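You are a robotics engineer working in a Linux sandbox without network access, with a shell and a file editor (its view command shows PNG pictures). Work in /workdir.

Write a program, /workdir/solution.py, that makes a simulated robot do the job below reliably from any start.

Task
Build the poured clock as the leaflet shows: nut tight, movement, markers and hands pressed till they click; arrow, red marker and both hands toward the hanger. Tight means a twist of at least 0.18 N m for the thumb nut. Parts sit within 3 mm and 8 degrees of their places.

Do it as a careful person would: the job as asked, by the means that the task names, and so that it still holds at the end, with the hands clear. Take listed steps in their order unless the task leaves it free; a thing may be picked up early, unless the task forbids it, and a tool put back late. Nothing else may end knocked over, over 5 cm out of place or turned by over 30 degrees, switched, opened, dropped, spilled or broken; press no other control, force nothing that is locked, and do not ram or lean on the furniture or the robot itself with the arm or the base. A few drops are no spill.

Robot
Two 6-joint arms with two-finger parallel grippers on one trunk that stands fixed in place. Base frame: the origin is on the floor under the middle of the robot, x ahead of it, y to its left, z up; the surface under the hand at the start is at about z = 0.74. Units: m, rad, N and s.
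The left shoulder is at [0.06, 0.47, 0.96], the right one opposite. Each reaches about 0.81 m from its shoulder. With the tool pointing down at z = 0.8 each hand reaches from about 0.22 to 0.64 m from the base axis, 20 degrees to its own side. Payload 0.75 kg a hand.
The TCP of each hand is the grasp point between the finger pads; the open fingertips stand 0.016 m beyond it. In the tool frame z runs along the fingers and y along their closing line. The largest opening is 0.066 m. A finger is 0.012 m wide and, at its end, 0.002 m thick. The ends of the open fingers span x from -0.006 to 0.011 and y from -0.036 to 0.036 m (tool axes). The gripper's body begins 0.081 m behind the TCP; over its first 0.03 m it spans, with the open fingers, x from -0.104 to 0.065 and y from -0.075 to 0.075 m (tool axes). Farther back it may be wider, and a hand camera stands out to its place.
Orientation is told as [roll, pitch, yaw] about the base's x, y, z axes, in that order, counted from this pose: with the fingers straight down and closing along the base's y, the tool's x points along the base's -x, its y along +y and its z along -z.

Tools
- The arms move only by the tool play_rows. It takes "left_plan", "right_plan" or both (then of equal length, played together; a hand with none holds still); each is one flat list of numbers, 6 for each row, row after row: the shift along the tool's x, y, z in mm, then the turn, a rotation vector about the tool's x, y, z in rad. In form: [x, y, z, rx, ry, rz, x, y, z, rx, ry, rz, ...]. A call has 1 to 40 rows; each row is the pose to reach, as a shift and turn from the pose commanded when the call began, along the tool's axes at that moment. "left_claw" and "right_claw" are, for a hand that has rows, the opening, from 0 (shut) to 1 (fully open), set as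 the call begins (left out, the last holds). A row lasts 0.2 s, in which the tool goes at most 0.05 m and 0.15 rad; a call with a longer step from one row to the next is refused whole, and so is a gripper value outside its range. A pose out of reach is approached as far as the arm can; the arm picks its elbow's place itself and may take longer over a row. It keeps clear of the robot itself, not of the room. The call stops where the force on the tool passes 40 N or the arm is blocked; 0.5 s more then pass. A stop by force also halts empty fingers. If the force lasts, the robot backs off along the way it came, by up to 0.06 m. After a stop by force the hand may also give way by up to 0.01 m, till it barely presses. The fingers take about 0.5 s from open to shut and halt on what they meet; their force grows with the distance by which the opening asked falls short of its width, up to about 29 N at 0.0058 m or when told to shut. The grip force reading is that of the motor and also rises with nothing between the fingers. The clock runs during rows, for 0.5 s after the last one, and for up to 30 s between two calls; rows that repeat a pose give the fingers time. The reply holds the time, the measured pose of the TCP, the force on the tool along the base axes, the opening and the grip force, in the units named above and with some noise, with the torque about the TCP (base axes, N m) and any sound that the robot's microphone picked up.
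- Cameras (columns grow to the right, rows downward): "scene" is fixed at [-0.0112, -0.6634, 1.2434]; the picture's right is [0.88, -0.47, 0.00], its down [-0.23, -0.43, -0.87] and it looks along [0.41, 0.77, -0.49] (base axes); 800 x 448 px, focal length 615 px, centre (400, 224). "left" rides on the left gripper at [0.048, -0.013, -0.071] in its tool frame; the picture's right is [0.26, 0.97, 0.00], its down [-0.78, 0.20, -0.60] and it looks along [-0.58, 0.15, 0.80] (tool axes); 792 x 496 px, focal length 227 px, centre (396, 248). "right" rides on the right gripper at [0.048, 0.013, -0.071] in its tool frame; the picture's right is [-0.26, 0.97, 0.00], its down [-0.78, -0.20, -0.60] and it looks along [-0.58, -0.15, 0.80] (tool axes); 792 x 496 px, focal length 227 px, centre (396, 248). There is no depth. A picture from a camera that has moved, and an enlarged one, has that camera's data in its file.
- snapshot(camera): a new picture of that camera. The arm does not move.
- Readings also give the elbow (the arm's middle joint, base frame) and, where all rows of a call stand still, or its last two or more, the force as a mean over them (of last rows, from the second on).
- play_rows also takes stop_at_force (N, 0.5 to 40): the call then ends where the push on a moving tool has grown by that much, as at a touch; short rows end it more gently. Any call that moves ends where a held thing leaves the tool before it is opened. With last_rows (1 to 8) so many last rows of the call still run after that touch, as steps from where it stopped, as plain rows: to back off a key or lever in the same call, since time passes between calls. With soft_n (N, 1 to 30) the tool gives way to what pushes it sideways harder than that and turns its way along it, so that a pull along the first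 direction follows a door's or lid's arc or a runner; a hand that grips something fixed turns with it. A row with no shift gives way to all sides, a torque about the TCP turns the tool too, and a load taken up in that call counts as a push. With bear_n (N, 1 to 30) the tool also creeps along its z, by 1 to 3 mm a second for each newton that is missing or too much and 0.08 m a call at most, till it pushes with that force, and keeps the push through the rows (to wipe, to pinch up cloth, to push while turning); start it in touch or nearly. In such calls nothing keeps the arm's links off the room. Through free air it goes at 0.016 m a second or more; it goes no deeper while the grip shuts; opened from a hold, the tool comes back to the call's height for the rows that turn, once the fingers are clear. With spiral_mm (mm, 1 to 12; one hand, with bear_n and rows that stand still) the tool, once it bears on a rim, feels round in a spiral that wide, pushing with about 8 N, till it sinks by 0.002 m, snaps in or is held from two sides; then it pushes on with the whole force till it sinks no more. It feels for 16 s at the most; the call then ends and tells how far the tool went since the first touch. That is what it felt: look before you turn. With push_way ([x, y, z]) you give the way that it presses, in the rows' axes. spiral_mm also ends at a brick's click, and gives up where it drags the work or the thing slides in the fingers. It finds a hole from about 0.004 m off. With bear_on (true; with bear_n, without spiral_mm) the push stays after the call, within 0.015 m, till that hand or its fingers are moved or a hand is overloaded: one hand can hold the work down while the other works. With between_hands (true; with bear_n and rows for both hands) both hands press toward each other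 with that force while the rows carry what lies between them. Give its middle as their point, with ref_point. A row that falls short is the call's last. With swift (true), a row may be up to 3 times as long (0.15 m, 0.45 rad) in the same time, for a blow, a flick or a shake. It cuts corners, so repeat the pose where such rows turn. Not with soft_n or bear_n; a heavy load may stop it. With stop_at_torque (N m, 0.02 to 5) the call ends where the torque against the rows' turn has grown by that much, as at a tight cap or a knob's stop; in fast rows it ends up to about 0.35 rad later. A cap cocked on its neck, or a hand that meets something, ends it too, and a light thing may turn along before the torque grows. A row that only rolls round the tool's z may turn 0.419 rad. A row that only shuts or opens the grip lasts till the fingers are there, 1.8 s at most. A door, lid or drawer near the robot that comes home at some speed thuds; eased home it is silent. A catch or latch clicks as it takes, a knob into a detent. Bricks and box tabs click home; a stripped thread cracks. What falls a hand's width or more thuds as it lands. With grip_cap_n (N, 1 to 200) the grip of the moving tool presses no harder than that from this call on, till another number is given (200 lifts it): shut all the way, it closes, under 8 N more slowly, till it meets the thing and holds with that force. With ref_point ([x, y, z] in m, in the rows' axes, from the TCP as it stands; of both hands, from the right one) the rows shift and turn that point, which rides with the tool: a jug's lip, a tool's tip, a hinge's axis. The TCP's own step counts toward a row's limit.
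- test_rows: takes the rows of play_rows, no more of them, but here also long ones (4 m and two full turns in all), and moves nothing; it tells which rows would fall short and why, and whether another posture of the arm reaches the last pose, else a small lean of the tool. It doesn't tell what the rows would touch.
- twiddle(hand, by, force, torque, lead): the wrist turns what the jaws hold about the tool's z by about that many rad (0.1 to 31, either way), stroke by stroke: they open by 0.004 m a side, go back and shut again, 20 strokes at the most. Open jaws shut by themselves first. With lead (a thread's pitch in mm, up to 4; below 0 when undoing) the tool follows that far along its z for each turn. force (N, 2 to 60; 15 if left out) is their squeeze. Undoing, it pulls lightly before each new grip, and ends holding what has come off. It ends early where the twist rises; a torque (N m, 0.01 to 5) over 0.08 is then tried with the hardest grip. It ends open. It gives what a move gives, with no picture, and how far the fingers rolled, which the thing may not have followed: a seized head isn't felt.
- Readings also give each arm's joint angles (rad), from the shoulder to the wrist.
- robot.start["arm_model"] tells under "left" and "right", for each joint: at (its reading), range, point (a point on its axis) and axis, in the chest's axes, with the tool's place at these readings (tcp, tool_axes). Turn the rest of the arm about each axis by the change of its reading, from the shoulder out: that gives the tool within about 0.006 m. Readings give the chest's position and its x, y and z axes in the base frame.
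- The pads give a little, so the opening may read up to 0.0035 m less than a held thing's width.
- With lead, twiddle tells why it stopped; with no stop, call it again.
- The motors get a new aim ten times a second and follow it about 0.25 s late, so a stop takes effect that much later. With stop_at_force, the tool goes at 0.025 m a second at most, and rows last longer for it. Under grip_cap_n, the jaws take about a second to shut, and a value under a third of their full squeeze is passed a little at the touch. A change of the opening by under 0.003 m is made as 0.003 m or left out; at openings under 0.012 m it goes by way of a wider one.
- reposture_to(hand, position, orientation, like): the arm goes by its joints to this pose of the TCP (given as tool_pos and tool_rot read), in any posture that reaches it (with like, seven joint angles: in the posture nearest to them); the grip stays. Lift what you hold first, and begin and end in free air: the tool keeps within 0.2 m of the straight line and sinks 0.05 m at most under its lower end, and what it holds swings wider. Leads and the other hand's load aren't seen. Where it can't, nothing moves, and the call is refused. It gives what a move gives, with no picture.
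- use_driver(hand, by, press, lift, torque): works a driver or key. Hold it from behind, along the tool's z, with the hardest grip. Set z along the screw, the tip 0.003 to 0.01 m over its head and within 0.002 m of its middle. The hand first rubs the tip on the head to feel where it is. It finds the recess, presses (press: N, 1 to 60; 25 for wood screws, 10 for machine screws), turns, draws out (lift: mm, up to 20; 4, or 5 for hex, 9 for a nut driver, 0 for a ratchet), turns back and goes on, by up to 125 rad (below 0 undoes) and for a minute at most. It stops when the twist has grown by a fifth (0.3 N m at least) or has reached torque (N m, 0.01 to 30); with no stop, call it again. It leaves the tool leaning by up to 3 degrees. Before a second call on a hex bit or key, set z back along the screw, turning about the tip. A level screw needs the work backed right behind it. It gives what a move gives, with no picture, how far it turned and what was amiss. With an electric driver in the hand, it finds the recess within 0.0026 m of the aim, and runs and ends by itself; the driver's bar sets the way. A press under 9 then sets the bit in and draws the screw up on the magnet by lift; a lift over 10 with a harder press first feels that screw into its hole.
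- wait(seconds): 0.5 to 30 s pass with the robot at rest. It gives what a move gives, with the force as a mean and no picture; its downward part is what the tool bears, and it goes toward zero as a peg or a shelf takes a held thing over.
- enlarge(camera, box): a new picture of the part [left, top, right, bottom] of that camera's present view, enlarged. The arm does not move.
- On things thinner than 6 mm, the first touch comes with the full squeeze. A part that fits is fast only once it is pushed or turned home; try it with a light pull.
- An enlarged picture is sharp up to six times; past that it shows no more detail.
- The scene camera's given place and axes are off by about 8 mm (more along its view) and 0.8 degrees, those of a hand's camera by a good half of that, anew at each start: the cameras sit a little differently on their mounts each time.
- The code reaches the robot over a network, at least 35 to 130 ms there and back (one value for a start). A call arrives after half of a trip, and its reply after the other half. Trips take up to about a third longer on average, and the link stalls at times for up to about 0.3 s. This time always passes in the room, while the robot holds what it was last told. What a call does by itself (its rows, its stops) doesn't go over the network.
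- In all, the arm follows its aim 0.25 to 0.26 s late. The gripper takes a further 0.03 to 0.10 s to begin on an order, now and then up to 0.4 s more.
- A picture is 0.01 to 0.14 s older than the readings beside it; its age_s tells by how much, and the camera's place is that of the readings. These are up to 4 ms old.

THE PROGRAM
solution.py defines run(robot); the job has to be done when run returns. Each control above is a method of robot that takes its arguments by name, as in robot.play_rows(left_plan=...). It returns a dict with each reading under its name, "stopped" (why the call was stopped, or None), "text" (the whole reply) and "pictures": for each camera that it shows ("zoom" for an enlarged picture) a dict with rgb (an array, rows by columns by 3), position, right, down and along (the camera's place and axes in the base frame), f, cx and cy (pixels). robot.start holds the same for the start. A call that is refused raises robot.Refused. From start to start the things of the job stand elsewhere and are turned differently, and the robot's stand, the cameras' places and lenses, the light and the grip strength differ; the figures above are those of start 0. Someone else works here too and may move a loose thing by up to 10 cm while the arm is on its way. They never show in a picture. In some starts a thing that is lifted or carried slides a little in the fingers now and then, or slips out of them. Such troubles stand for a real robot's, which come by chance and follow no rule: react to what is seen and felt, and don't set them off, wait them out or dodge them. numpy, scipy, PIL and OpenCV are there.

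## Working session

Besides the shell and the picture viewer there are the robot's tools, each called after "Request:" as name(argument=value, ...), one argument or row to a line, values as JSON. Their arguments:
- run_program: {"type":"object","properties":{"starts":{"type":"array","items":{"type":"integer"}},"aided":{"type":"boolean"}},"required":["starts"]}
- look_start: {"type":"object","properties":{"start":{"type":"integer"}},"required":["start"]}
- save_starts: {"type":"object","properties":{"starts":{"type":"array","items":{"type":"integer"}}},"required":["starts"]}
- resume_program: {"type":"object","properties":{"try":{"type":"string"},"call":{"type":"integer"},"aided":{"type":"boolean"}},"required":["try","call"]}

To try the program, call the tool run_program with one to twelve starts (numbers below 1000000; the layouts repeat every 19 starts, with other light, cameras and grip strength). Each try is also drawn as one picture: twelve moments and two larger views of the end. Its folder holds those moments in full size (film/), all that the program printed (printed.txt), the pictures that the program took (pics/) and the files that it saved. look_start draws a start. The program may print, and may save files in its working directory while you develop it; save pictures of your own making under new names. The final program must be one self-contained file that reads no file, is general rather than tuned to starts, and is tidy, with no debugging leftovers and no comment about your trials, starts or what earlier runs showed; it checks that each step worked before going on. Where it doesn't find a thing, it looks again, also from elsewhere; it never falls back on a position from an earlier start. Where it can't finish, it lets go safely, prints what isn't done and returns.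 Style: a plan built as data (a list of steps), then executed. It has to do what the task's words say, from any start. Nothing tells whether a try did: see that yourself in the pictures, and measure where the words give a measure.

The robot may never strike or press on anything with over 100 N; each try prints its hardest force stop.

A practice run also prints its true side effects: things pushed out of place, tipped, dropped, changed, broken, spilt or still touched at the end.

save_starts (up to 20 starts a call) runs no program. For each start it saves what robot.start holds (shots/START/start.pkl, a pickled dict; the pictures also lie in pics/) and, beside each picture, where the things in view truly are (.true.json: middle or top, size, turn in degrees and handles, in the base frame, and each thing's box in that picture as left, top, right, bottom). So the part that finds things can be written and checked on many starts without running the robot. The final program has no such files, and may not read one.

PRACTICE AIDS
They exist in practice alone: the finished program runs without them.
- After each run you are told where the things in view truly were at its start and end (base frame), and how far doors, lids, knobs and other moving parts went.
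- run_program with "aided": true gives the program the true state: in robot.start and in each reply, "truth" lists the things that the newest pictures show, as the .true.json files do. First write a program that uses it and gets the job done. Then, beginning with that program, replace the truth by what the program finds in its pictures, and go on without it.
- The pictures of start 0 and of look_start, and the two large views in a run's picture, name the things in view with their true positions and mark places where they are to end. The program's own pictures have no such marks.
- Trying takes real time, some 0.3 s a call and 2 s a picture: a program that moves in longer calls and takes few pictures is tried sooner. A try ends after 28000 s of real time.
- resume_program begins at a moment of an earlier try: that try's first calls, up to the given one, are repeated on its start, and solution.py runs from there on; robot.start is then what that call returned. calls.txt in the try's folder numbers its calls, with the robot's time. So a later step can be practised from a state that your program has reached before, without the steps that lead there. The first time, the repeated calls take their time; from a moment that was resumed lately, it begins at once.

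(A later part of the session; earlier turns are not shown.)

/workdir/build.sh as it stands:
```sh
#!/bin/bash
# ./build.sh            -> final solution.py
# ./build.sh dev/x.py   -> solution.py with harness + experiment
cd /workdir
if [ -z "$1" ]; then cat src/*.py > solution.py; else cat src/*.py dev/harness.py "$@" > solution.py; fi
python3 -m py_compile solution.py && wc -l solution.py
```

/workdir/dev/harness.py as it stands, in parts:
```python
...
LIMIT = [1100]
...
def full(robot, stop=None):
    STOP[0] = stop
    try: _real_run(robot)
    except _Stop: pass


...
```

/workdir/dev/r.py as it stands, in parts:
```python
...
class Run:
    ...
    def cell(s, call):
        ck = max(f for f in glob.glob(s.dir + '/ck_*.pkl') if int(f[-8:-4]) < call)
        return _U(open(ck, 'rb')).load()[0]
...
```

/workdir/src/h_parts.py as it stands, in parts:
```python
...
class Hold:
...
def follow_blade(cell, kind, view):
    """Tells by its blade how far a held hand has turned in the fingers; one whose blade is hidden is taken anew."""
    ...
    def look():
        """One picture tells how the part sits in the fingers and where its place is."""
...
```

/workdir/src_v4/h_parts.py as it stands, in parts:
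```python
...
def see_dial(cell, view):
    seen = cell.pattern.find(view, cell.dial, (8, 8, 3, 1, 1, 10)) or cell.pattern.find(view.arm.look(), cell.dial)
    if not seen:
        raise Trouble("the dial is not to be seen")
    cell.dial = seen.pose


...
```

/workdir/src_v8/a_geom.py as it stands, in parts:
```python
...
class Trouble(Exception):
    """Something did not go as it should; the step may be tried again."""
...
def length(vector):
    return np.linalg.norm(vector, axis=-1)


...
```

```bash
cd /workdir && cat src/h_parts.py
```

```text
# ---------------------------------------------------------------- finding and taking the small parts

LEAFLET = 0.62
CENTRE = np.zeros(3)
ANGLES = np.arange(-110, 111, 10) * DEG
PITCHES = np.arange(0, 37, 4) * DEG


def survey(cell, spot, sought):
    """Looks down on a spot and notes the loose parts that lie round it, on the table or on the dial."""
    for arm in (cell.right, cell.left):
        try:
            pose = viewing_pose(arm, spot, 0.3, -0.6 * outward(arm, spot))
            break
        except Trouble:
            continue
    else:
        return
    travel(cell.use(arm), pose, opening=arm.FULL_OPENING)
    view, middle = arm.look(spot, 0.14), cell.dial[:3, 3]
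    fallen = sought if cell.troubled and not sought.pointed else None
    found = [(kind, pose) for kind, pose in parts_in(view, KINDS, spot, 0.2, fallen) if not hides(cell.dial, view, pose[:3, 3])]
    if length(spot[:2] - middle[:2]) < 0.2 and cell.troubled:
        found += [(kind, pose) for kind, pose in parts_in(view, KINDS, middle, 0.11, fallen) if loose_on_dial(cell, pose)]
    for kind, pose in found:
        forget(cell, pose)
        cell.parts.append((kind, pose))


def loose_on_dial(cell, pose):
    place = apply(inverse(cell.dial), pose[:3, 3])
    mounts = np.array([CENTRE, *cell.filled])
    return length(place[:2]) < DIAL_RADIUS and length(mounts[:, :2] - place[:2]).min() > 6 * MM


def hides(dial, view, point):
    """Whether a point on the table is behind the dial, so that what is seen there stands on the dial."""
    return length(view.on_plane(view.project(point), dial[2, 3]) - dial[:3, 3]) < DIAL_RADIUS


def forget(cell, pose):
    cell.parts = [(kind, other) for kind, other in cell.parts if length((other - pose)[:2, 3]) > 14 * MM]


def is_real(cell, kind, pose):
    """Tells a part near the leaflet from a printed one by a look from another side."""
    if pose[0, 3] < LEAFLET - 0.06:
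        return True
    arm = cell.use(cell.right)
    try:
        travel(arm, viewing_pose(arm, pose[:3, 3], 0.25, 0.0, 50 * DEG))
    except Trouble:
        return False
    view = arm.look(pose[:3, 3], 0.05)
    return bool(kind.fit_fallen(view, apply(pose, kind.height / 2 * UP)) if tilt(pose) else kind.fit(view, pose, 5 * MM))


def find_part(cell, kind):
    """The pose of a loose part of that kind; if none is known, one spot after another is searched."""
    for _ in range(len(cell.spots) + 1):
        known = [pose for other, pose in cell.parts if other is kind]
        for pose in sorted(known, key=lambda pose: length((pose - cell.dial)[:2, 3]) - tilt(pose)):
            if is_real(cell, kind, pose):
                return pose
            forget(cell, pose)
        cell.spots.append(cell.spots.pop(0))
        survey(cell, cell.spots[-1], kind)
    raise Trouble(f"no {kind.name} is to be found")


def strain(arm, point, angle, pitch):
    """How awkward it is for the arm to work at a point with the fingers so."""
    tool = hand_pose(point, angle, pitch)
    wrist = tool[:3, 3] - 0.2 * tool[:3, 2] - arm.shoulder
    reach = max(length(wrist), length(wrist + 0.08 * UP))
    overhang = 0.104 * np.cos(pitch) - 0.097 * np.sin(pitch)
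    if reach > 0.588 or abs(wrap(angle)) > 110 * DEG or overhang > max(LEAFLET - point[0], 0.065):
        return np.inf
    slope = np.arcsin(wrist[2] / length(wrist)) - np.arccos(length(wrist) / 0.606)
    bend = np.arccos((np.cos(slope) * way(bearing(wrist)) + np.sin(slope) * UP) @ tool[:3, 2])
    return (max(reach - 0.555, 0) / 0.02 + (max(0.55 - bend, 0) / 0.12) ** 2 + near_trunk(shifted(tool, [-0.025, 0, 0])) / 0.015
            + (wrap(angle - bearing(wrist)) / 1.5) ** 2 * (0.3 + 2 * abs(np.sin(pitch))))


def retry_cost(cell, deed, arm, angle):
    """Ways of turning the fingers that were tried for a deed in this step count as dearer."""
    return sum(2 * np.cos(angle - other) ** 8 for *who, other in cell.turns if who == [deed, arm.side])


def crowding(cell, kind, point, angle):
    """How much other loose parts stand in the way of the fingers that open round a part."""
    cost = 0.0
    for other, pose in cell.parts:
        along, across = np.abs(turn_z(-angle) @ (pose[:3, 3] - point))[:2]
        room = np.hypot(max(along - 8 * MM, 0), max(abs(across - kind.radius - 6 * MM) - 6 * MM, 0)) - other.radius
        cost += np.clip(1 - room / (2 * MM), 0, 2.5) ** 2 * (np.hypot(along, across) > 10 * MM)
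    return cost


class Hold:
    """The easiest way for an arm to take a part from one pose to another with its fingers at a given pitch."""

    def __init__(self, cell, arm, pitch, kind, start, end, view):
        def at_start(angle):
            point = start[:3, 3]
            return strain(arm, point, angle, pitch) + retry_cost(cell, "pick", arm, angle) + crowding(cell, kind, point, angle)

        def at_end(angle):
            blind = 0.0 if view is None else max(abs(wrap(angle - view)) - 75 * DEG, 0) / (35 * DEG)
            return strain(arm, end[:3, 3], angle, pitch) + blind ** 2

        def blade_hidden(angle):
            return kind.pointed * min(12 * np.sin(angle - heading(start)) ** 2, 3.0)

        self.arm, self.pitch, self.kind = arm, pitch, kind
        if kind.pointed:
            swing = wrap(heading(end) - heading(start))
            self.first = min(ANGLES, key=lambda a: at_start(a) + at_end(a + swing) + blade_hidden(a))
            self.last = self.first + swing
        else:
            self.last = min(ANGLES, key=at_end)
            self.first = min(ANGLES, key=lambda a: at_start(a) + 0.3 * abs(a - self.last))
        self.twist = self.first - heading(start) if kind.pointed else 0.0
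        self.cost = at_start(self.first) + at_end(self.last) + blade_hidden(self.first) + (pitch / (22 * DEG)) ** 2

    def turned(self, pose, angle):
        """A round part counts as pointing the way the fingers do."""
        return pose if self.kind.pointed else pose @ frame(turn_z(angle - heading(pose)))

    def at(self, place):
        return self.turned(place, self.last)

    def grasp(self, pose):
        return hand_pose(pose[:3, 3] + (self.kind.grip + 3 * MM * np.sin(self.pitch)) * UP, heading(pose) + self.twist, self.pitch)


def plan_hold(cell, arms, kind, start, end, view=None):
    """The easiest hold of all; view is the way in which the camera had best look at the end."""
    return min((Hold(cell, arm, pitch, kind, start, end, view) for arm in arms for pitch in PITCHES), key=lambda hold: hold.cost)


def pick(cell, hold, guess):
    arm, kind = cell.use(hold.arm), hold.kind

    def locate(guess):
        view = arm.look(guess[:3, 3], 0.04)
        seen = kind.fit(view, guess, 4 * MM)
        for pose in [level_at(seen.pose)] if seen else [pose for _, pose in parts_in(view, [kind], guess[:3, 3], 0.03)]:
            return hold.turned(pose, hold.first)
        cell.doubts.append(guess)
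        raise Trouble(f"the {kind.name} is no longer where it was")

    forget(cell, guess)
    cell.last_seen = guess
    cell.turns.append(("pick", arm.side, hold.first))
    pose = approach(arm, hold.turned(guess, hold.first), hold.grasp, [0.022], 2 * kind.radius + 11 * MM, locate, CARRY)
    forget(cell, pose)
    take(arm, hold.grasp(pose), 2 * kind.radius, squeeze=kind.squeeze)
    cell.load = Load(arm, kind.name, kind.shape, pose)
    cell.load.taken[1, 3] = 0


def resting_place(cell):
    """A clear place on the dial's face that both arms reach."""
    return shifted(cell.dial, -0.042 * way(outward(cell.right, cell.dial[:3, 3])))


def turn_up(cell, kind, pose):
    """Takes a marker across its axis, swings it up and lets it drop onto its foot; tells whether the arms can do so."""
    middle, stop, swing = apply(pose, kind.height / 2 * UP), resting_place(cell)[:3, 3], min(tilt(pose), 56 * DEG)

    def grasp_for(pose):
        return hand_pose(apply(pose, kind.height / 2 * UP), first, pitch) @ frame(place=2.5 * MM * UP)

    def locate(guess):
        seen = fit_placed(arm.look(guess[:3, 3], 0.04), [kind.hull], guess, [3, 3, 2, 1, 1, 2], 3 * MM)
        return seen.pose if seen.quality > 0.6 else guess

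    options = []
    for arm, sense, pitch, last in itertools.product(cell.arms, (1, -1), np.arange(-24, 41, 4) * DEG, ANGLES):
        first, end = bearing(sense * pose[:3, 2]), pitch + sense * swing
        if -25 * DEG < end < 41 * DEG:
            cost = strain(arm, middle, first, pitch) + strain(arm, stop, last, end) + 2 * (pitch ** 2 + end ** 2)
            options.append((cost + retry_cost(cell, "swing", arm, first), arm, first, pitch, hand_pose(stop, last, end)))
    cost, arm, first, pitch, release = min(options, key=lambda option: option[0])
    if cost > 6:
        return False
    cell.turns.append(("swing", arm.side, first))
    pose = approach(cell.use(arm), pose, grasp_for, [0.022], 2 * kind.radius + 12 * MM, locate)
    take(arm, grasp_for(pose), 2 * kind.radius)
    cell.load = Load(arm, kind.name, kind.shape, pose)
    cell.last_seen = place = release @ cell.load.held
    cell.put_down(raised(place, stop[2] - apply(place, kind.hull.corners)[:, 2].min()))
    return True


def push_over(cell, arm, kind, pose):
    """Pushes a part that lies on its side over onto its foot, or one that lies aslant off what it leans on."""
    middle, axis = apply(pose, kind.height / 2 * UP), pose[:3, 2]
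    push = way(bearing(axis if axis[2] > 0.4 else -axis))
    if kind in RINGS and axis[2] <= 0.4:
        clear = way(bearing(middle - cell.dial[:3, 3])) - way(outward(arm, middle))
        push *= np.copysign(1, push @ clear) * cell.choose(kind.name, [1, -1], lambda sense: -sense / 2)
    corners = apply(pose, kind.hull.corners)
    behind, top = ((middle - corners) @ push).max() + 10 * MM, corners[:, 2].max() - max(0.3 * kind.radius, 3.5 * MM)
    start = shifted(arm.tool, [*(middle - behind * push)[:2], top] - apply(arm.tool, PADS))
    arm.move(raised(start, 0.02), start, pace=0.01, opening=0)
    arm.settle(start, PADS, 2 * MM, 1 * MM)
    arm.move(shifted(start, (behind + 4 * MM) * push), pace=0.003, free=False)
    arm.move(raised(arm.tool, 0.03), pace=0.02)
    cell.last_seen = level(middle + kind.radius * push)


def stand_up(cell, kind, pose):
    """Looks closely at a part that does not stand on its foot, from another side if need be, and sets it right."""
    def effort(arm, angle, pitch):
        return strain(arm, middle, angle, pitch) + (pitch / (15 * DEG)) ** 2 + retry_cost(cell, "look", arm, angle)

    middle, cell.last_seen = apply(pose, kind.height / 2 * UP), None
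    forget(cell, pose)
    for _ in range(3):
        arm, angle, pitch = min(itertools.product(cell.arms, ANGLES, PITCHES), key=lambda option: effort(*option))
        if effort(arm, angle, pitch) == np.inf:
            raise Trouble(f"the {kind.name} is out of reach")
        cell.turns.append(("look", arm.side, angle))
        travel(cell.use(arm), hand_pose(middle + 0.04 * UP, angle, pitch), opening=0.05)
        view = arm.look(middle, 0.04)
        for place in [*kind.places(Plan(view, middle, 0.035, 1.25 * MM), 0.5)[:2], middle]:
            seen = kind.fit_fallen(view, place, 0.0 if kind in RINGS else 0.08)
            if seen:
                cell.last_seen, cell.doubts = seen.pose, []
                if kind in RINGS or not turn_up(cell, kind, seen.pose):
                    push_over(cell, arm, kind, seen.pose)
                return
    cell.doubts = []


def find_standing(cell, kind):
    """The pose of a loose part that stands on its foot; the search begins where the last one was lost.

    A part that seemed to stand when seen from afar, but not from near, counts as aslant."""
    for _ in range(4):
        if cell.last_seen is not None:
            spot = np.array([*cell.last_seen[:2, 3], TRAY])
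            cell.spots = [other for other in cell.spots if length(other - spot) > 0.03] + [spot]
            survey(cell, spot, kind)
        pose = find_part(cell, kind)
        if kind.pointed or not tilt(pose) and all(length((pose - doubt)[:2, 3]) > 6 * MM for doubt in cell.doubts):
            return pose
        stand_up(cell, kind, pose)
    raise Trouble(f"the {kind.name} has fallen over")


def follow_blade(cell, kind, view):
    """Tells by its blade how far a held hand has turned in the fingers; one whose blade is hidden is taken anew."""
    load = cell.load
    hand, clearness = kind.aimed(view, load.pose, 30)
    turned = inverse(load.pose) @ hand
    if clearness > 1.5 and abs(heading(turned)) > 2.5 * DEG:
        load.held, load.taken = load.held @ turned, load.taken @ turned
    elif clearness <= 1.5 and not cell.troubled:
        raise Trouble(f"the {kind.name} has turned in the fingers")


def fetch(cell, kind, place, hover, view=None):
    """Brings a part over a place on the dial; if neither arm reaches both ends, it changes hands on the dial's face."""
    start, end = find_standing(cell, kind), cell.dial @ frame(place=place)
    hold = plan_hold(cell, cell.arms, kind, start, end, view)
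    if hold.cost > 6:
        stop = resting_place(cell)
        first, second = plan_hold(cell, [cell.right], kind, start, stop), plan_hold(cell, cell.arms, kind, stop, end, view)
        if first.cost + second.cost + 2 < hold.cost:
            pick(cell, first, start)
            cell.put_down(first.at(stop))
            hold, start = second, stop
    if hold.cost == np.inf:
        forget(cell, start)
        raise Trouble(f"the {kind.name} is out of reach")
    pick(cell, hold, start)

    def look():
        """One picture tells how the part sits in the fingers and where its place is."""
        for _ in range(3):
            seat = hold.at(cell.dial @ frame(place=place))
            if length((cell.load.pose - seat)[:2, 3]) > 10 * MM:
                travel(hold.arm, cell.load.tool_for(raised(seat, hover)), height=CARRY)
            view = hold.arm.look(apply(hold.arm.tool, [0.015, 0, TIP]), 0.045)
            cell.load.refit(view)
            if kind.pointed and abs(np.sin(hold.twist)) < 0.4:
                follow_blade(cell, kind, view)
            see_dial(cell, view)
            seat = hold.at(cell.dial @ frame(place=place))
            if length((cell.load.pose - seat)[:2, 3]) < 10 * MM:
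                return seat
        raise Trouble("the clock does not stay in its place")
    return look


# ---------------------------------------------------------------- the spindle's parts and the markers

SPINDLE_TOP = 29.5 * MM
NUT_FLATS = 23 * MM


def come_over(cell, place):
    """Brings a hand over a place on the dial, as upright as can be, and looks at it."""
    def effort(arm, angle, pitch):
        change = min(length(apply(arm.tool, PADS) - point) / 0.15, 1) + 0.3 * abs(wrap(angle - looking(arm.tool)))
        return strain(arm, point, angle, pitch) + (pitch / (12 * DEG)) ** 2 + retry_cost(cell, "press", arm, angle) + change

    for _ in range(3):
        point = apply(cell.dial, place)
        arm, angle, pitch = min(itertools.product(cell.arms, ANGLES, PITCHES), key=lambda option: effort(*option))
        travel(cell.use(arm), hand_pose([*point[:2], CARRY], angle, pitch), height=CARRY, opening=0.035)
        view = arm.look(point, 0.055)
        see_dial(cell, view)
        if length(apply(cell.dial, place) - point) < 10 * MM:
            return view
    raise Trouble("the clock does not stay in its place")


def spot_part(cell, view, kind, place, lifts):
    """Where a part is that sits at a place on the dial, or about so much (mm) higher; None if it is not there."""
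    seats = [cell.dial @ frame(place=place + lift * MM * UP) for lift in lifts]
    fits = [fit_placed(view, shaded(kind.shape), seat, [0.8, 0.8, 3, 1, 1, 4], 2 * MM) for seat in seats]
    seen = max(fits, key=lambda fit: fit.quality)
    return seen.pose if seen.quality > 0.5 and kind.colour_fits(seen) else None


def restore_clock(cell):
    """Finds the clock again, and drags it back by its spindle if it has been shifted."""
    look_at_dial(cell)
    if length((cell.work - cell.dial)[:2, 3]) > 0.035:
        arm = come_over(cell, CENTRE).arm
        grasp = shifted(arm.tool, apply(cell.dial, (SPINDLE_TOP - 5 * MM) * UP) - apply(arm.tool, PADS))
        take(arm, grasp, 3.5 * MM)
        arm.move(shifted(grasp, (cell.work - cell.dial)[:3, 3] * [1, 1, 0]), pace=0.008, free=False)
        cell.let_go(arm, 0.03)
        cell.dial = level([*cell.work[:2, 3], cell.dial[2, 3]], heading(cell.dial))
        look_at_dial(cell)


def is_mounted(cell, kind, place, lifts):
    """After some trouble, tells whether the part got to its place all the same."""
    if not cell.troubled:
        return False
    restore_clock(cell)
    return spot_part(cell, come_over(cell, place), kind, place, lifts) is not None


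def slip_on(cell, kind, rest):
    """Lets a ring down the spindle till it rests about that high over the dial."""
    place, lifts = rest * UP, (0, 3, 7, 11, 15)
    if not is_mounted(cell, kind, place, lifts):
        look = fetch(cell, kind, CENTRE, SPINDLE_TOP + 10 * MM)
        load, arm = cell.load, cell.load.arm
        for _ in range(5):
            seat = look()
            goal = load.tool_for(raised(seat, SPINDLE_TOP))
            arm.line_up(goal, load.point, 4 * MM, 0.6 * MM)
            arm.lower(goal, load.point, 3 * MM)
            arm.move(load.tool_for(raised(seat, max(rest - 7 * MM, 1 * MM))), pace=0.004, free=False)
            if load.height_over(seat) < max(rest + 4 * MM, 12 * MM):
                break
            arm.move(raised(arm.tool, SPINDLE_TOP + 6 * MM - load.height_over(seat)), pace=0.01)
        else:
            raise Trouble(f"the {kind.name} does not go down the spindle")
        cell.let_go(arm, load.width + 14 * MM)
    for _ in range(3):
        view = come_over(cell, place)
        ring = spot_part(cell, view, kind, place, lifts)
        if ring is None:
            raise Trouble(f"the {kind.name} is not on the spindle")
        if ring[2, 3] - cell.dial[2, 3] < rest + 2.5 * MM:
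            return
        press_on(cell, view.arm, ring[:3, 3] + kind.height * UP, 16 * MM, 6)
    raise Trouble(f"the {kind.name} hangs on the spindle")


def look_at_nut(cell, arm, height):
    """Where the nut is on the spindle, given about how high it stands over the dial."""
    view = arm.look(cell.dial[:3, 3], 0.055)
    see_dial(cell, view)
    nut = spot_part(cell, view, NUT, height * UP, (0, 3, -3))
    if nut is None:
        raise Trouble("the nut is not on the spindle")
    return nut[:3, 3]


def press_movement_back(cell, height):
    """Presses a movement that has come loose home again, through the nut that stands about so high over the dial."""
    arm = come_over(cell, CENTRE).arm
    press_on(cell, arm, look_at_nut(cell, arm, height) + NUT.height * UP, 15 * MM, 22, 30, 38)


def tighten_nut(cell):
    """Screws the nut down in long strokes of the wrist, pressing on it so that the case holds still."""
    arm, wound = cell.use(cell.left), 2.75

    def over(nut, height=2.5 * MM):
        pose = upright(nut + height * UP, outward(arm, nut))
        joints = arm.posture(pose)
        if joints is None:
            raise Trouble("the nut is out of reach")
        return pose @ frame(turn_z(joints[5] - wound))

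    if cell.troubled:
        restore_clock(cell)
    if cell.snaps - cell.pops < cell.fast:
        press_movement_back(cell, 11.5 * MM)
    travel(cell.use(arm), over(cell.dial[:3, 3], 0.04), opening=0.042)
    nut = look_at_nut(cell, arm, 9 * MM)
    arm.move(over(nut, 3.5 * MM), pace=0.012, opening=0.036)
    friction = []
    for _ in range(14):
        height = nut[2] - cell.dial[2, 3]
        near_seat = height < 5.6 * MM
        arm.settle(over(nut), TIPS, 1.3 * MM, 1.3 * MM)
        arm.grip(0, grip_cap_n=FULL_GRIP)
        if not -1.5 * MM < arm.opening - NUT_FLATS < 4 * MM:
            raise Trouble("the fingers missed the nut")
        arm.push(TIPS, 14)
        if not arm.roll(2 * wound, 0.25 if near_seat else 0.41, stop_at_torque=0.15):
            friction += [] if near_seat else [arm.twist]
        elif near_seat and arm.joints[5] > -1.9 and nip_up(arm, np.median(friction or [0.15])):
            arm.push(TIPS, 0)
            return cell.let_go(arm, 0.036)
        if arm.opening < NUT_FLATS - 1.5 * MM:
            raise Trouble("the nut slides out of the fingers")
        arm.push(TIPS, 0, opening=0.036)
        arm.roll(arm.joints[5] - wound)
        nut = look_at_nut(cell, arm, max(height - 1 * MM, 4 * MM))
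    raise Trouble("the nut does not get tight")


def nip_up(arm, friction):
    """Turns the seated nut in small steps till the twist, less the wrist's friction, is well over what is asked."""
    arm.push(TIPS, 15)
    twists, narrowest = [0.0], arm.opening
    for _ in range(9):
        if arm.opening < NUT_FLATS - 1.5 * MM:
            return False
        arm.roll(0.1)
        twists.append(arm.twist - friction)
        narrowest = min(narrowest, arm.opening)
        slipping = arm.opening > narrowest + 0.7 * MM and max(twists) > 0.25
        if np.mean(twists[-2:]) > 0.29 or twists[-1] > 0.33 or slipping:
            return True
    return np.mean(twists[-4:]) > 0.22


def press_in(cell, kind, place, mouth, hover, view=None):
    """Sets a part on its pin or shaft, lets go and presses on it till it clicks."""
    if not cell.clicked and not is_mounted(cell, kind, place, (0, 3)):
        set_in(cell, fetch(cell, kind, place, hover, view), mouth)
        load = cell.load
        if kind.pointed:
            press(cell, load.arm, load.point, 20, 28)
        else:
            load.arm.push(load.point, 0)
        cell.let_go(load.arm, load.width + 14 * MM, 0.03)
    for attempt in range(4):
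        if cell.clicked:
            break
        if cell.pops and attempt % 2 and not kind.pointed:
            press_movement_back(cell, 4 * MM)
            continue
        view = come_over(cell, place)
        part = spot_part(cell, view, kind, place, (0, 3))
        if part is None:
            cell.last_seen = cell.dial @ frame(place=place)
            raise Trouble(f"the {kind.name} is not in its place")
        press_on(cell, view.arm, part[:3, 3] + (kind.height + 1 * MM) * UP, 9 * MM if kind is HOUR_HAND else 3 * MM, 22, 30, 38)


def press_marker(cell, kind, hour):
    pin = PINS[hour % 12]
    press_in(cell, kind, pin, 6 * MM, 13 * MM, heading(cell.dial) + bearing(pin))
    cell.confirm_click(kind.name)
    cell.filled.append(pin)


def way_to_twelve(cell, kind, place):
    """The angle by which a hand on the spindle would have to turn to point to twelve."""
    for twist, pitch in ((0, 0), (0, 0.5), (1.4, 0.3), (-1.4, 0.3)):
        view = look_at_dial(cell, twist, pitch)
        hand, clearness = kind.aimed(view, cell.dial @ frame(place=place))
        if clearness > 2.8:
            return wrap(heading(cell.dial) - heading(hand))
    raise Trouble(f"the {kind.name} is not to be seen on the spindle")


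def press_hand(cell, kind, seat, mouth):
    """Presses a hand on and checks where it points; if that is not twelve, it is turned by its hub and pressed on again."""
    press_in(cell, kind, seat * UP, mouth, SPINDLE_TOP + 8 * MM - seat)
    amiss = way_to_twelve(cell, kind, seat * UP)
    if abs(amiss) < 4.5 * DEG:
        return cell.confirm_click(kind.name)
    arm, hub = cell.left, apply(cell.dial, seat * UP)
    grasp = upright(hub + 4.5 * MM * UP, outward(arm, hub) - amiss / 2)
    travel(arm, raised(grasp, 0.025), opening=2 * kind.radius + 14 * MM)
    take(arm, grasp, 2 * kind.radius)
    arm.roll(-amiss, 0.15)
    press(cell, arm, TIPS, 20, 28)
    raise Trouble(f"the {kind.name} had to be turned")
```

```bash
cd /workdir && python3 - <<'EOF'
import re
p='src/h_parts.py'
s=open(p).read()
s=s.replace('''def fetch(cell, kind, place, hover, view=None):''','''def has_strayed(cell):
    return length((cell.work - cell.dial)[:2, 3]) > 0.035


def see_clock(cell, view):
    """Finds the mounted dial in a picture; a clock that has been shifted far is set back before the work goes on."""
    see_dial(cell, view)
    if has_strayed(cell) and not cell.troubled:
        raise Trouble("the clock has been shifted")


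def fetch(cell, kind, place, hover, view=None):''')
s=s.replace('''                follow_blade(cell, kind, view)
            see_dial(cell, view)''','''                follow_blade(cell, kind, view)
            see_clock(cell, view)''')
s=s.replace('''        view = arm.look(point, 0.055)
        see_dial(cell, view)''','''        view = arm.look(point, 0.055)
        see_clock(cell, view)''')
s=s.replace('''    view = arm.look(cell.dial[:3, 3], 0.055)
    see_dial(cell, view)''','''    view = arm.look(cell.dial[:3, 3], 0.055)
    see_clock(cell, view)''')
s=s.replace('''    if length((cell.work - cell.dial)[:2, 3]) > 0.035:
        arm = come_over''','''    if has_strayed(cell):
        arm = come_over''')
open(p,'w').write(s)
EOF
grep -n "see_clock\|has_strayed" src/*.py; cat dev/harness.py; cat dev/sum.sh
```

```text
src/h_parts.py:267:def has_strayed(cell):
src/h_parts.py:271:def see_clock(cell, view):
src/h_parts.py:274:    if has_strayed(cell) and not cell.troubled:
src/h_parts.py:304:            see_clock(cell, view)
src/h_parts.py:329:        see_clock(cell, view)
src/h_parts.py:346:    if has_strayed(cell):
src/h_parts.py:396:    see_clock(cell, view)

# ======================= development harness =======================
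import pickle, time, os, traceback, types, glob
np.set_printoptions(precision=4, suppress=True, linewidth=170)
CALLS = [0]
LOG = []
LAST = {}
LIMIT = [1100]
_link = Cell.link
def _dev_link(self, name, **a):
    r = _link(self, name, **a); CALLS[0] += 1
    if 'left_force' in r or 'right_force' in r: LAST['reply'] = r
    if 'clock' in r: LAST['clock'] = r['clock']
    if 'truth' in r and r['truth']: LAST['truth'] = r['truth']
    LAST['cell'] = self
    if LAST.get('clock', 0) > LIMIT[0]: print('TIME LIMIT'); raise _Stop
    if r.get('heard') or r.get('stopped'): say('   !!', name, r.get('heard'), r.get('stopped'))
    if 'out of reach' in r['text']: say('   !!', [l for l in r['text'].split('\n') if 'out of reach' in l])
    LOG.append((CALLS[0], name, a, {k: v for k, v in r.items() if k != 'pictures'}))
    return r
Cell.link = _dev_link
_print = print
_LOGF = [None]
def say(*a):
    if _LOGF[0] is None: _LOGF[0] = open('log.txt', 'w')
    _print('[%d %.0fs]' % (CALLS[0], LAST.get('clock', 0)), *a, flush=True, file=_LOGF[0])
def print(*a):
    say('>>>>', *a); _print('[%d]' % CALLS[0], ' '.join(map(str, a))[:130], flush=True)
def mm(v): return np.round(np.asarray(v) / MM, 1)
def pg(a, b):
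    d = gap(a, b); return '%s mm %s deg' % (mm(d[:3]), np.round(d[3:] / DEG, 1))
def pp(p): return '%s h%.1f t%.1f' % (mm(p[:3, 3]), heading(p) / DEG, tilt(p) / DEG)
def truth(name): return [(t['centre'], t['yaw'], t['tilt'], t['foot_top_z'], t['size']) for t in LAST.get('truth', []) if name in t['name']]
class _P(pickle.Pickler):
    def persistent_id(s, o):
        if o is s.robot: return 'robot'
        if isinstance(o, types.MethodType): return 'link'
        if isinstance(o, cv2.SIFT): return 'sift'
        if isinstance(o, type) and globals().get(o.__name__) is o and o.__module__ == Cell.__module__: return 'g:' + o.__name__
        if isinstance(o, Kind): return 'k:' + o.name
class _U(pickle.Unpickler):
    def persistent_load(s, i):
        if i == 'robot': return s.robot
        if i == 'link': return None
        if i == 'sift': return cv2.SIFT_create(1500)
        if i[:2] == 'k:': return next(k for k in KINDS if k.name == i[2:])
        return globals()[i[2:]]
def checkpoint(cell, name):
    with open('ck_%04d.pkl' % CALLS[0], 'wb') as f:
        p = _P(f); p.robot = cell.robot; p.dump((cell, CALLS[0], name))
def restore(robot, run, call, now=None):
    with open(glob.glob('/workdir/runs/%s*/ck_%04d.pkl' % (run, call))[0], 'rb') as f:
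        u = _U(f); u.robot = robot; cell, CALLS[0], name = u.load()
    for arm in cell.arms:
        arm.link = cell.link
        if arm.side + '_tool_pos' in robot.start: arm.take_reading(robot.start)
    if now: CALLS[0] = now
    if now:
        for arm in cell.arms: arm.command = None
    LAST['name'] = name
    if not hasattr(cell, 'work'): cell.work = None if cell.tray_edge is None else level([WORK, max(cell.tray_edge + 0.105, -0.02), TABLE], 25 * DEG)
    return cell
def brief(r, side='left'):
    keep = [l for l in r['text'].split('\n') if not l.startswith(('left_', 'right_', 'chest', 'clock', 'left joints', 'right joints', 'truth'))]
    return 'F%s T%s w%.1f g%.0f %s' % (r[side + '_force'], r[side + '_ft_torque'], r[side + '_width'] / MM, r[side + '_gripper_force'], ' | '.join(keep)[:400])
def overlay(view, items, name=None):
    im = view.rgb.copy()
    for shape, local in items:
        P, N, _ = marks_of(view, shape, local, ())
        for u in view.pixels(apply(local, P)): cv2.circle(im, (int(u[0] * 8), int(u[1] * 8)), 7, (255, 0, 255), -1, cv2.LINE_AA, 3)
    cv2.imwrite('ov_%04d%s.jpg' % (CALLS[0], name or ''), im[..., ::-1])
_real_run = run
def run(robot):
    t = time.time()
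    try: experiment(robot)
    except Exception: say(traceback.format_exc()); _print(traceback.format_exc()[-400:])
    pickle.dump(LOG, open('log.pkl', 'wb')); pickle.dump(FOLLOW, open('follow.pkl', 'wb')); print('end; sim %.0f real %.0f s' % (LAST.get('clock', 0), time.time() - t))
FOLLOW = []
_follow = Arm.follow
def _dev_follow(self, path, opening=None, free=True, pause=0):
    if self.command is None: self.anchor()
    q0, w0 = self.joints.copy(), self.wander.copy()
    r = _follow(self, path, opening, free, pause)
    if self.command is None: return r
    c = self.chain.solve(self.command, self.joints)[0]
    FOLLOW.append(dict(call=CALLS[0], side=self.side, free=free, q0=q0, path=np.array(path), q=self.joints.copy(), c=c, sag=self.sag(self.joints), lever=self.rates_at(self.joints, [0, 0, -0.2])[2], w0=w0, pause=pause))
    return r
Arm.follow = _dev_follow

def after(owner, name):
    def deco(f):
        orig = globals()[name] if owner is None else getattr(owner, name)
        def g(*a, **k):
            r = orig(*a, **k); f(r, *a, **k); return r
        if owner is None: globals()[name] = g
        else: setattr(owner, name, g)
    return deco
def near_truth(pose, key=''):
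    T = [t for t in LAST.get('truth', []) if key in t['name']]
    if not T: return ''
    t = min(T, key=lambda t: length(np.array(t['centre'][:2]) - pose[:2, 3]))
    return '| true %s %s h%.0f t%.0f z%s' % (t['name'], t['centre'][:2], wrap((t['yaw'] + 90) * DEG) / DEG, t['tilt'], t['foot_top_z'])
def F(arm):
    r = LAST['reply']; return 'F%s w%.1f' % (r[arm.side + '_force'], arm.opening / MM)
def rel(what, arm):
    load = LAST['cell'].load; seat = LAST.get('seat')
    if load and seat is not None: say('      %-8s' % what, mm(load.pose[:3, 3] - seat[:3, 3]), 'tilt %.1f h%.1f' % (tilt(load.pose) / DEG, wrap(heading(load.pose) - heading(seat)) / DEG), F(arm))
_feel = feel_in
def feel_in(load, seat, *a):
    LAST['seat'] = seat; r = _feel(load, seat, *a); say('    PECK', load.name, r); return r
after(Arm, 'line_up')(lambda r, arm, *a: rel('lined', arm))
after(Arm, 'lower')(lambda r, arm, g, p, b: rel('lower %.0f' % (b / MM), arm))
after(Arm, 'push')(lambda r, arm, p, *f, **k: rel('push %.0f' % max(f), arm))
_refit = Load.refit
def _dev_refit(self, view):
    before = self.held
    try: s = _refit(self, view)
    except Trouble: overlay(view, [(self.shape, inverse(self.arm.mount) @ self.held)], 'bad'); raise
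    say('    refit', pg(before, self.held), 'q%.2f n%d' % (s.quality, s.count)); overlay(view, [(self.shape, s.local)]); return s
Load.refit = _dev_refit
_find = Pattern.find
def _dev_find(self, view, guess, *a):
    s = _find(self, view, guess, *a); say('    dial', s and '%s | %s n%d' % (pp(s.pose), pg(guess, s.pose), s.count)); return s
Pattern.find = _dev_find
after(None, 'approach')(lambda r, arm, guess, *a: say('   located', pp(r), 'moved', mm(r[:3, 3] - guess[:3, 3]), near_truth(r)))
_take = take
def take(arm, grasp, *a, **k):
    try: _take(arm, grasp, *a, **k)
    finally: say('   take', pg(grasp, arm.tool), F(arm))
after(None, 'plan_hold')(lambda h, *a: say('   hold', h.arm.side, 'pitch %.0f first %.0f last %.0f cost %.1f' % (h.pitch / DEG, h.first / DEG, h.last / DEG, h.cost)))
after(None, 'survey')(lambda r, cell, spot, *a: say('   survey', spot, ' '.join('%s(%d,%d,%d%s)' % (k.name[:2], *mm(p[:3, 3]), ' t%d' % (tilt(p) / DEG) if tilt(p) else '') for k, p in cell.parts)))
after(None, 'look_at_nut')(lambda r, cell, *a: say('   nut', mm(r - cell.dial[:3, 3]), 'twist', cell.left.twist))
after(None, 'nip_up')(lambda r, arm, f: say('   nip', r, 'friction', f, 'twists', [l[3]['left_ft_torque'][2] for l in LOG[-10:] if 'left_ft_torque' in l[3]]))
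after(None, 'tray_edge')(lambda r, cell: say('   edge', r))
after(None, 'dial_lies_right')(lambda r, cell: say('   checked dial', r, pg(raised(cell.case, FACE), cell.dial), truth('dial'), truth('case')))
after(None, 'find_mount')(lambda r, v, n: say('   mount', pg(n, r[0]), 'q%.2f' % r[1]))
after(None, 'calibrate')(lambda r, cell, arm, *a: say('   errors', arm.side, np.round(arm.errors[:9] * 1e3, 1)))
after(None, 'fit_case')(lambda s, v, p: say('   fit_case', s and '%s q%.2f n%d' % (pp(s.pose), s.quality, s.count), s and near_truth(s.pose, 'case')))
after(None, 'fit_movement')(lambda s, v, p: say('   fit_movement', s and '%s q%.2f n%d' % (pp(s.pose), s.quality, s.count), s and near_truth(s.pose, 'movem')))
after(None, 'fit_dial')(lambda s, v, p: say('   fit_dial', s and '%s q%.2f n%d' % (pp(s.pose), s.quality, s.count), s and near_truth(s.pose, 'dial')))
after(Cell, 'recover')(lambda r, cell: say('   recovered'))
_carry = carry_out
STOP = [None]
class _Stop(Exception): pass
def carry_out(cell, name, *a):
    names = [s[0] for s in PLAN]
    if name in names:
        k = names.index(name)
        if CALLS[0]: checkpoint(cell, k)
        if STOP[0] is not None and k >= STOP[0]: raise _Stop
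        say('==== STEP', k, name); LAST['seat'] = None
    return _carry(cell, name, *a)
def go_on(cell, first, stop=None):
    STOP[0] = stop
    try:
        for step in PLAN[first:]:
            if not carry_out(cell, *step): say('FAILED'); break
        for arm in cell.arms: cell.park(arm)
    except _Stop: pass
def resume(robot, run, call, stop=None):
    cell = restore(robot, run, call); go_on(cell, LAST['name'], stop)
def full(robot, stop=None):
    STOP[0] = stop
    try: _real_run(robot)
    except _Stop: pass


def dump(tag, view, **k):
    d = dict(jpg=cv2.imencode('.jpg', view.rgb, [cv2.IMWRITE_JPEG_QUALITY, 96])[1], focal=view.focal, centre=view.centre, opening=view.opening, mount=view.arm.mount, tool=view.tool, **k)
    pickle.dump(d, open('dump_%s_%04d.pkl' % (tag, CALLS[0]), 'wb'))
_spot = spot_part
def spot_part(cell, view, kind, place, lifts=(0,)):
    r = _spot(cell, view, kind, place, lifts); seat = cell.dial @ frame(place=place)
    q = max(fit_placed(view, shaded(kind.shape), raised(seat, l * MM), [0.8, 0.8, 3, 1, 1, 4], 2 * MM).quality for l in lifts)
    say('   spot', kind.name, None if r is None else pg(seat, r), 'q%.2f' % q, near_truth(seat, kind.name.split()[-1]))
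    if kind is not NUT or r is None: dump('spot', view, dial=cell.dial, kind=kind.name, place=place)
    return r
_refit2 = Load.refit
def _dump_refit(self, view):
    if self.name != 'movement': dump('refit', view, held=self.held, taken=self.taken, kind=self.name, dial=LAST['cell'].dial)
    return _refit2(self, view)
Load.refit = _dump_refit
_press_on = press_on
def press_on(cell, arm, top, opening, *forces):
    say('    PRESS ON', arm.side, 'pitch %.0f' % (np.arccos(-arm.tool[2, 2]) / DEG), mm(top)); LAST['top'] = top
    _press_on(cell, arm, top, opening, *forces); LAST['top'] = None
def _rel2(what, arm, point):
    if LAST.get('top') is not None: say('      %-8s' % what, mm(apply(arm.tool, point) - LAST['top']), F(arm))
after(Arm, 'lower')(lambda r, arm, g, p, b: _rel2('lower', arm, p))
after(Arm, 'push')(lambda r, arm, p, *f, **k: _rel2('push %.0f' % max(f), arm, p))
after(Cell, 'choose')(lambda r, cell, name, *a: say('   chose', name, r))
after(None, 'carry_dial')(lambda r, cell, *a, **k: say('      dial to seat', pg(raised(cell.case, FACE), cell.dial)))

DROPS = {}
_move = Arm.move
def _dev_move(self, *goals, **k):
    cell = LAST.get('cell'); load = cell and cell.load
    if load and load.arm is self and DROPS.get(load.name) and length((goals[-1] - self.tool)[:2, 3]) > 0.08:
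        path = self.path_through(goals, k.get('pace', 0.04)); share = DROPS[load.name].pop(0)
        start = self.tool; far = np.array([length((self.tool_at(q) - start)[:2, 3]) for q in path])
        n = max(int(np.searchsorted(far, share * far[-1])), 1)
        self.follow(path[:n]); say('   INJECTED DROP', load.name, share, pp(load.pose))
        self.follow(path[n:n + 2] or path[-1:], opening=load.width + 0.012); self.grip(0)
        raise Trouble('injected drop')
    return _move(self, *goals, **k)
Arm.move = _dev_move
after(None, 'turn_up')(lambda r, cell, kind, pose: say('   TURNED UP', r, kind.name, pp(pose), 'lean %.0f' % (bearing(pose[:3, 2]) / DEG)))
after(None, 'push_over')(lambda r, cell, arm, kind, pose: say('   PUSHED OVER', kind.name, pp(pose)))
after(Kind, 'fit_fallen')(lambda s, kind, view, m, *a: (s or a) and say('   fallen' if not a else '   NEAR', kind.name, s and '%s lean %.0f q%.2f' % (pp(s.pose), bearing(s.pose[:3, 2]) / DEG, s.quality), near_truth(level(m), kind.name.split()[-1])))
after(Cell, 'put_down')(lambda r, cell, place: say('   put down', pp(place)))
_tuck = tuck_in
def tuck_in(cell, corner):
    LAST['seat'] = raised(cell.case, CASE_FLOOR); r = _tuck(cell, corner); say('    TUCK', corner, r); return r
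after(Arm, 'move')(lambda r, arm, *a, **k: k.get('pace') == 0.0025 and (LAST.update(seat=raised(LAST['cell'].case, CASE_FLOOR)), rel('tucked', arm)))
_aimed = Kind.aimed
def _dev_aimed(self, view, pose, *a):
    r = _aimed(self, view, pose, *a); LAST['clear'] = r[1]; cell = LAST['cell']
    if cell.load: say('   AIM', self.name, 'turned %.1f clear %.1f' % (heading(inverse(pose) @ r[0]) / DEG, r[1]))
    return r
Kind.aimed = _dev_aimed
after(None, 'way_to_twelve')(lambda r, cell, kind, p: say('   HAND', kind.name, 'amiss %.1f clear %.1f' % (r / DEG, LAST['clear'])))

TWIST = {}
_pick = pick
def pick(cell, hold, guess):
    _pick(cell, hold, guess); load = cell.load
    if TWIST.get(load.name):
        t = frame(turn_z(TWIST[load.name].pop(0) * DEG)); load.held, load.taken = load.held @ t, load.taken @ t

LEAN = []
_set_in = set_in
def set_in(cell, look, mouth):
    if not LEAN or cell.troubled or 'marker' not in cell.load.name: return _set_in(cell, look, mouth)
    off, angle = LEAN.pop(0); seat = look(); load = cell.load; arm = load.arm
    goal = load.tool_for(shifted(seat, mouth * UP + off * MM * way(angle * DEG)))
    arm.line_up(goal, load.point, 3 * MM, 0.5 * MM); arm.lower(goal, load.point, 1 * MM); say('   INJECTED LEAN', off, angle)

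def which(robot, options):
    """(run, call) among the options whose logged reply is most like robot.start"""
    def cost(o):
        log = pickle.load(open('/workdir/runs/%s/log.pkl' % o[0], 'rb')); r = [l for l in log if l[0] <= o[1] and 'clock' in l[3]][-1][3]
        return sum(np.abs(np.array(r[k]) - robot.start[k]).sum() for k in ('left_joint angles', 'right_joint angles') if k in r and k in robot.start) + 0.01 * abs(r['clock'] - robot.start['clock'])
    return min(options, key=cost)
#!/bin/bash
# summary of a batch
for d in /workdir/runs/$1_start*; do f=$d/log.txt
echo "${d##*_}: tucks $(grep TUCK $f | awk '{print substr($NF,1,1)}' | tr -d '\n') pecks $(grep -E 'PECK|STEP' $f | awk '/STEP/{if(n)printf "%d ",n; n=0} /PECK/{n++} END{print n}') hands $(grep 'HAND ' $f | awk '{print $(NF-2)"("$NF")"}' | tr '\n' ' ') pops $(grep -c ' pop' $f) nip $(grep ' nip ' $f | sed -E 's/.*nip (.).*friction ([0-9.]{1,4}).*, ([-0-9.]+), ([-0-9.]+)\]/\1 f\2 \3 \4/' | tr '\n' ';')"
done
```

```bash
cd /workdir && cat > dev/x.py <<'EOF'
def experiment(robot):
    LIMIT[0] = 2500
    full(robot)
EOF
./build.sh dev/x.py
```

```text
2544 solution.py
```

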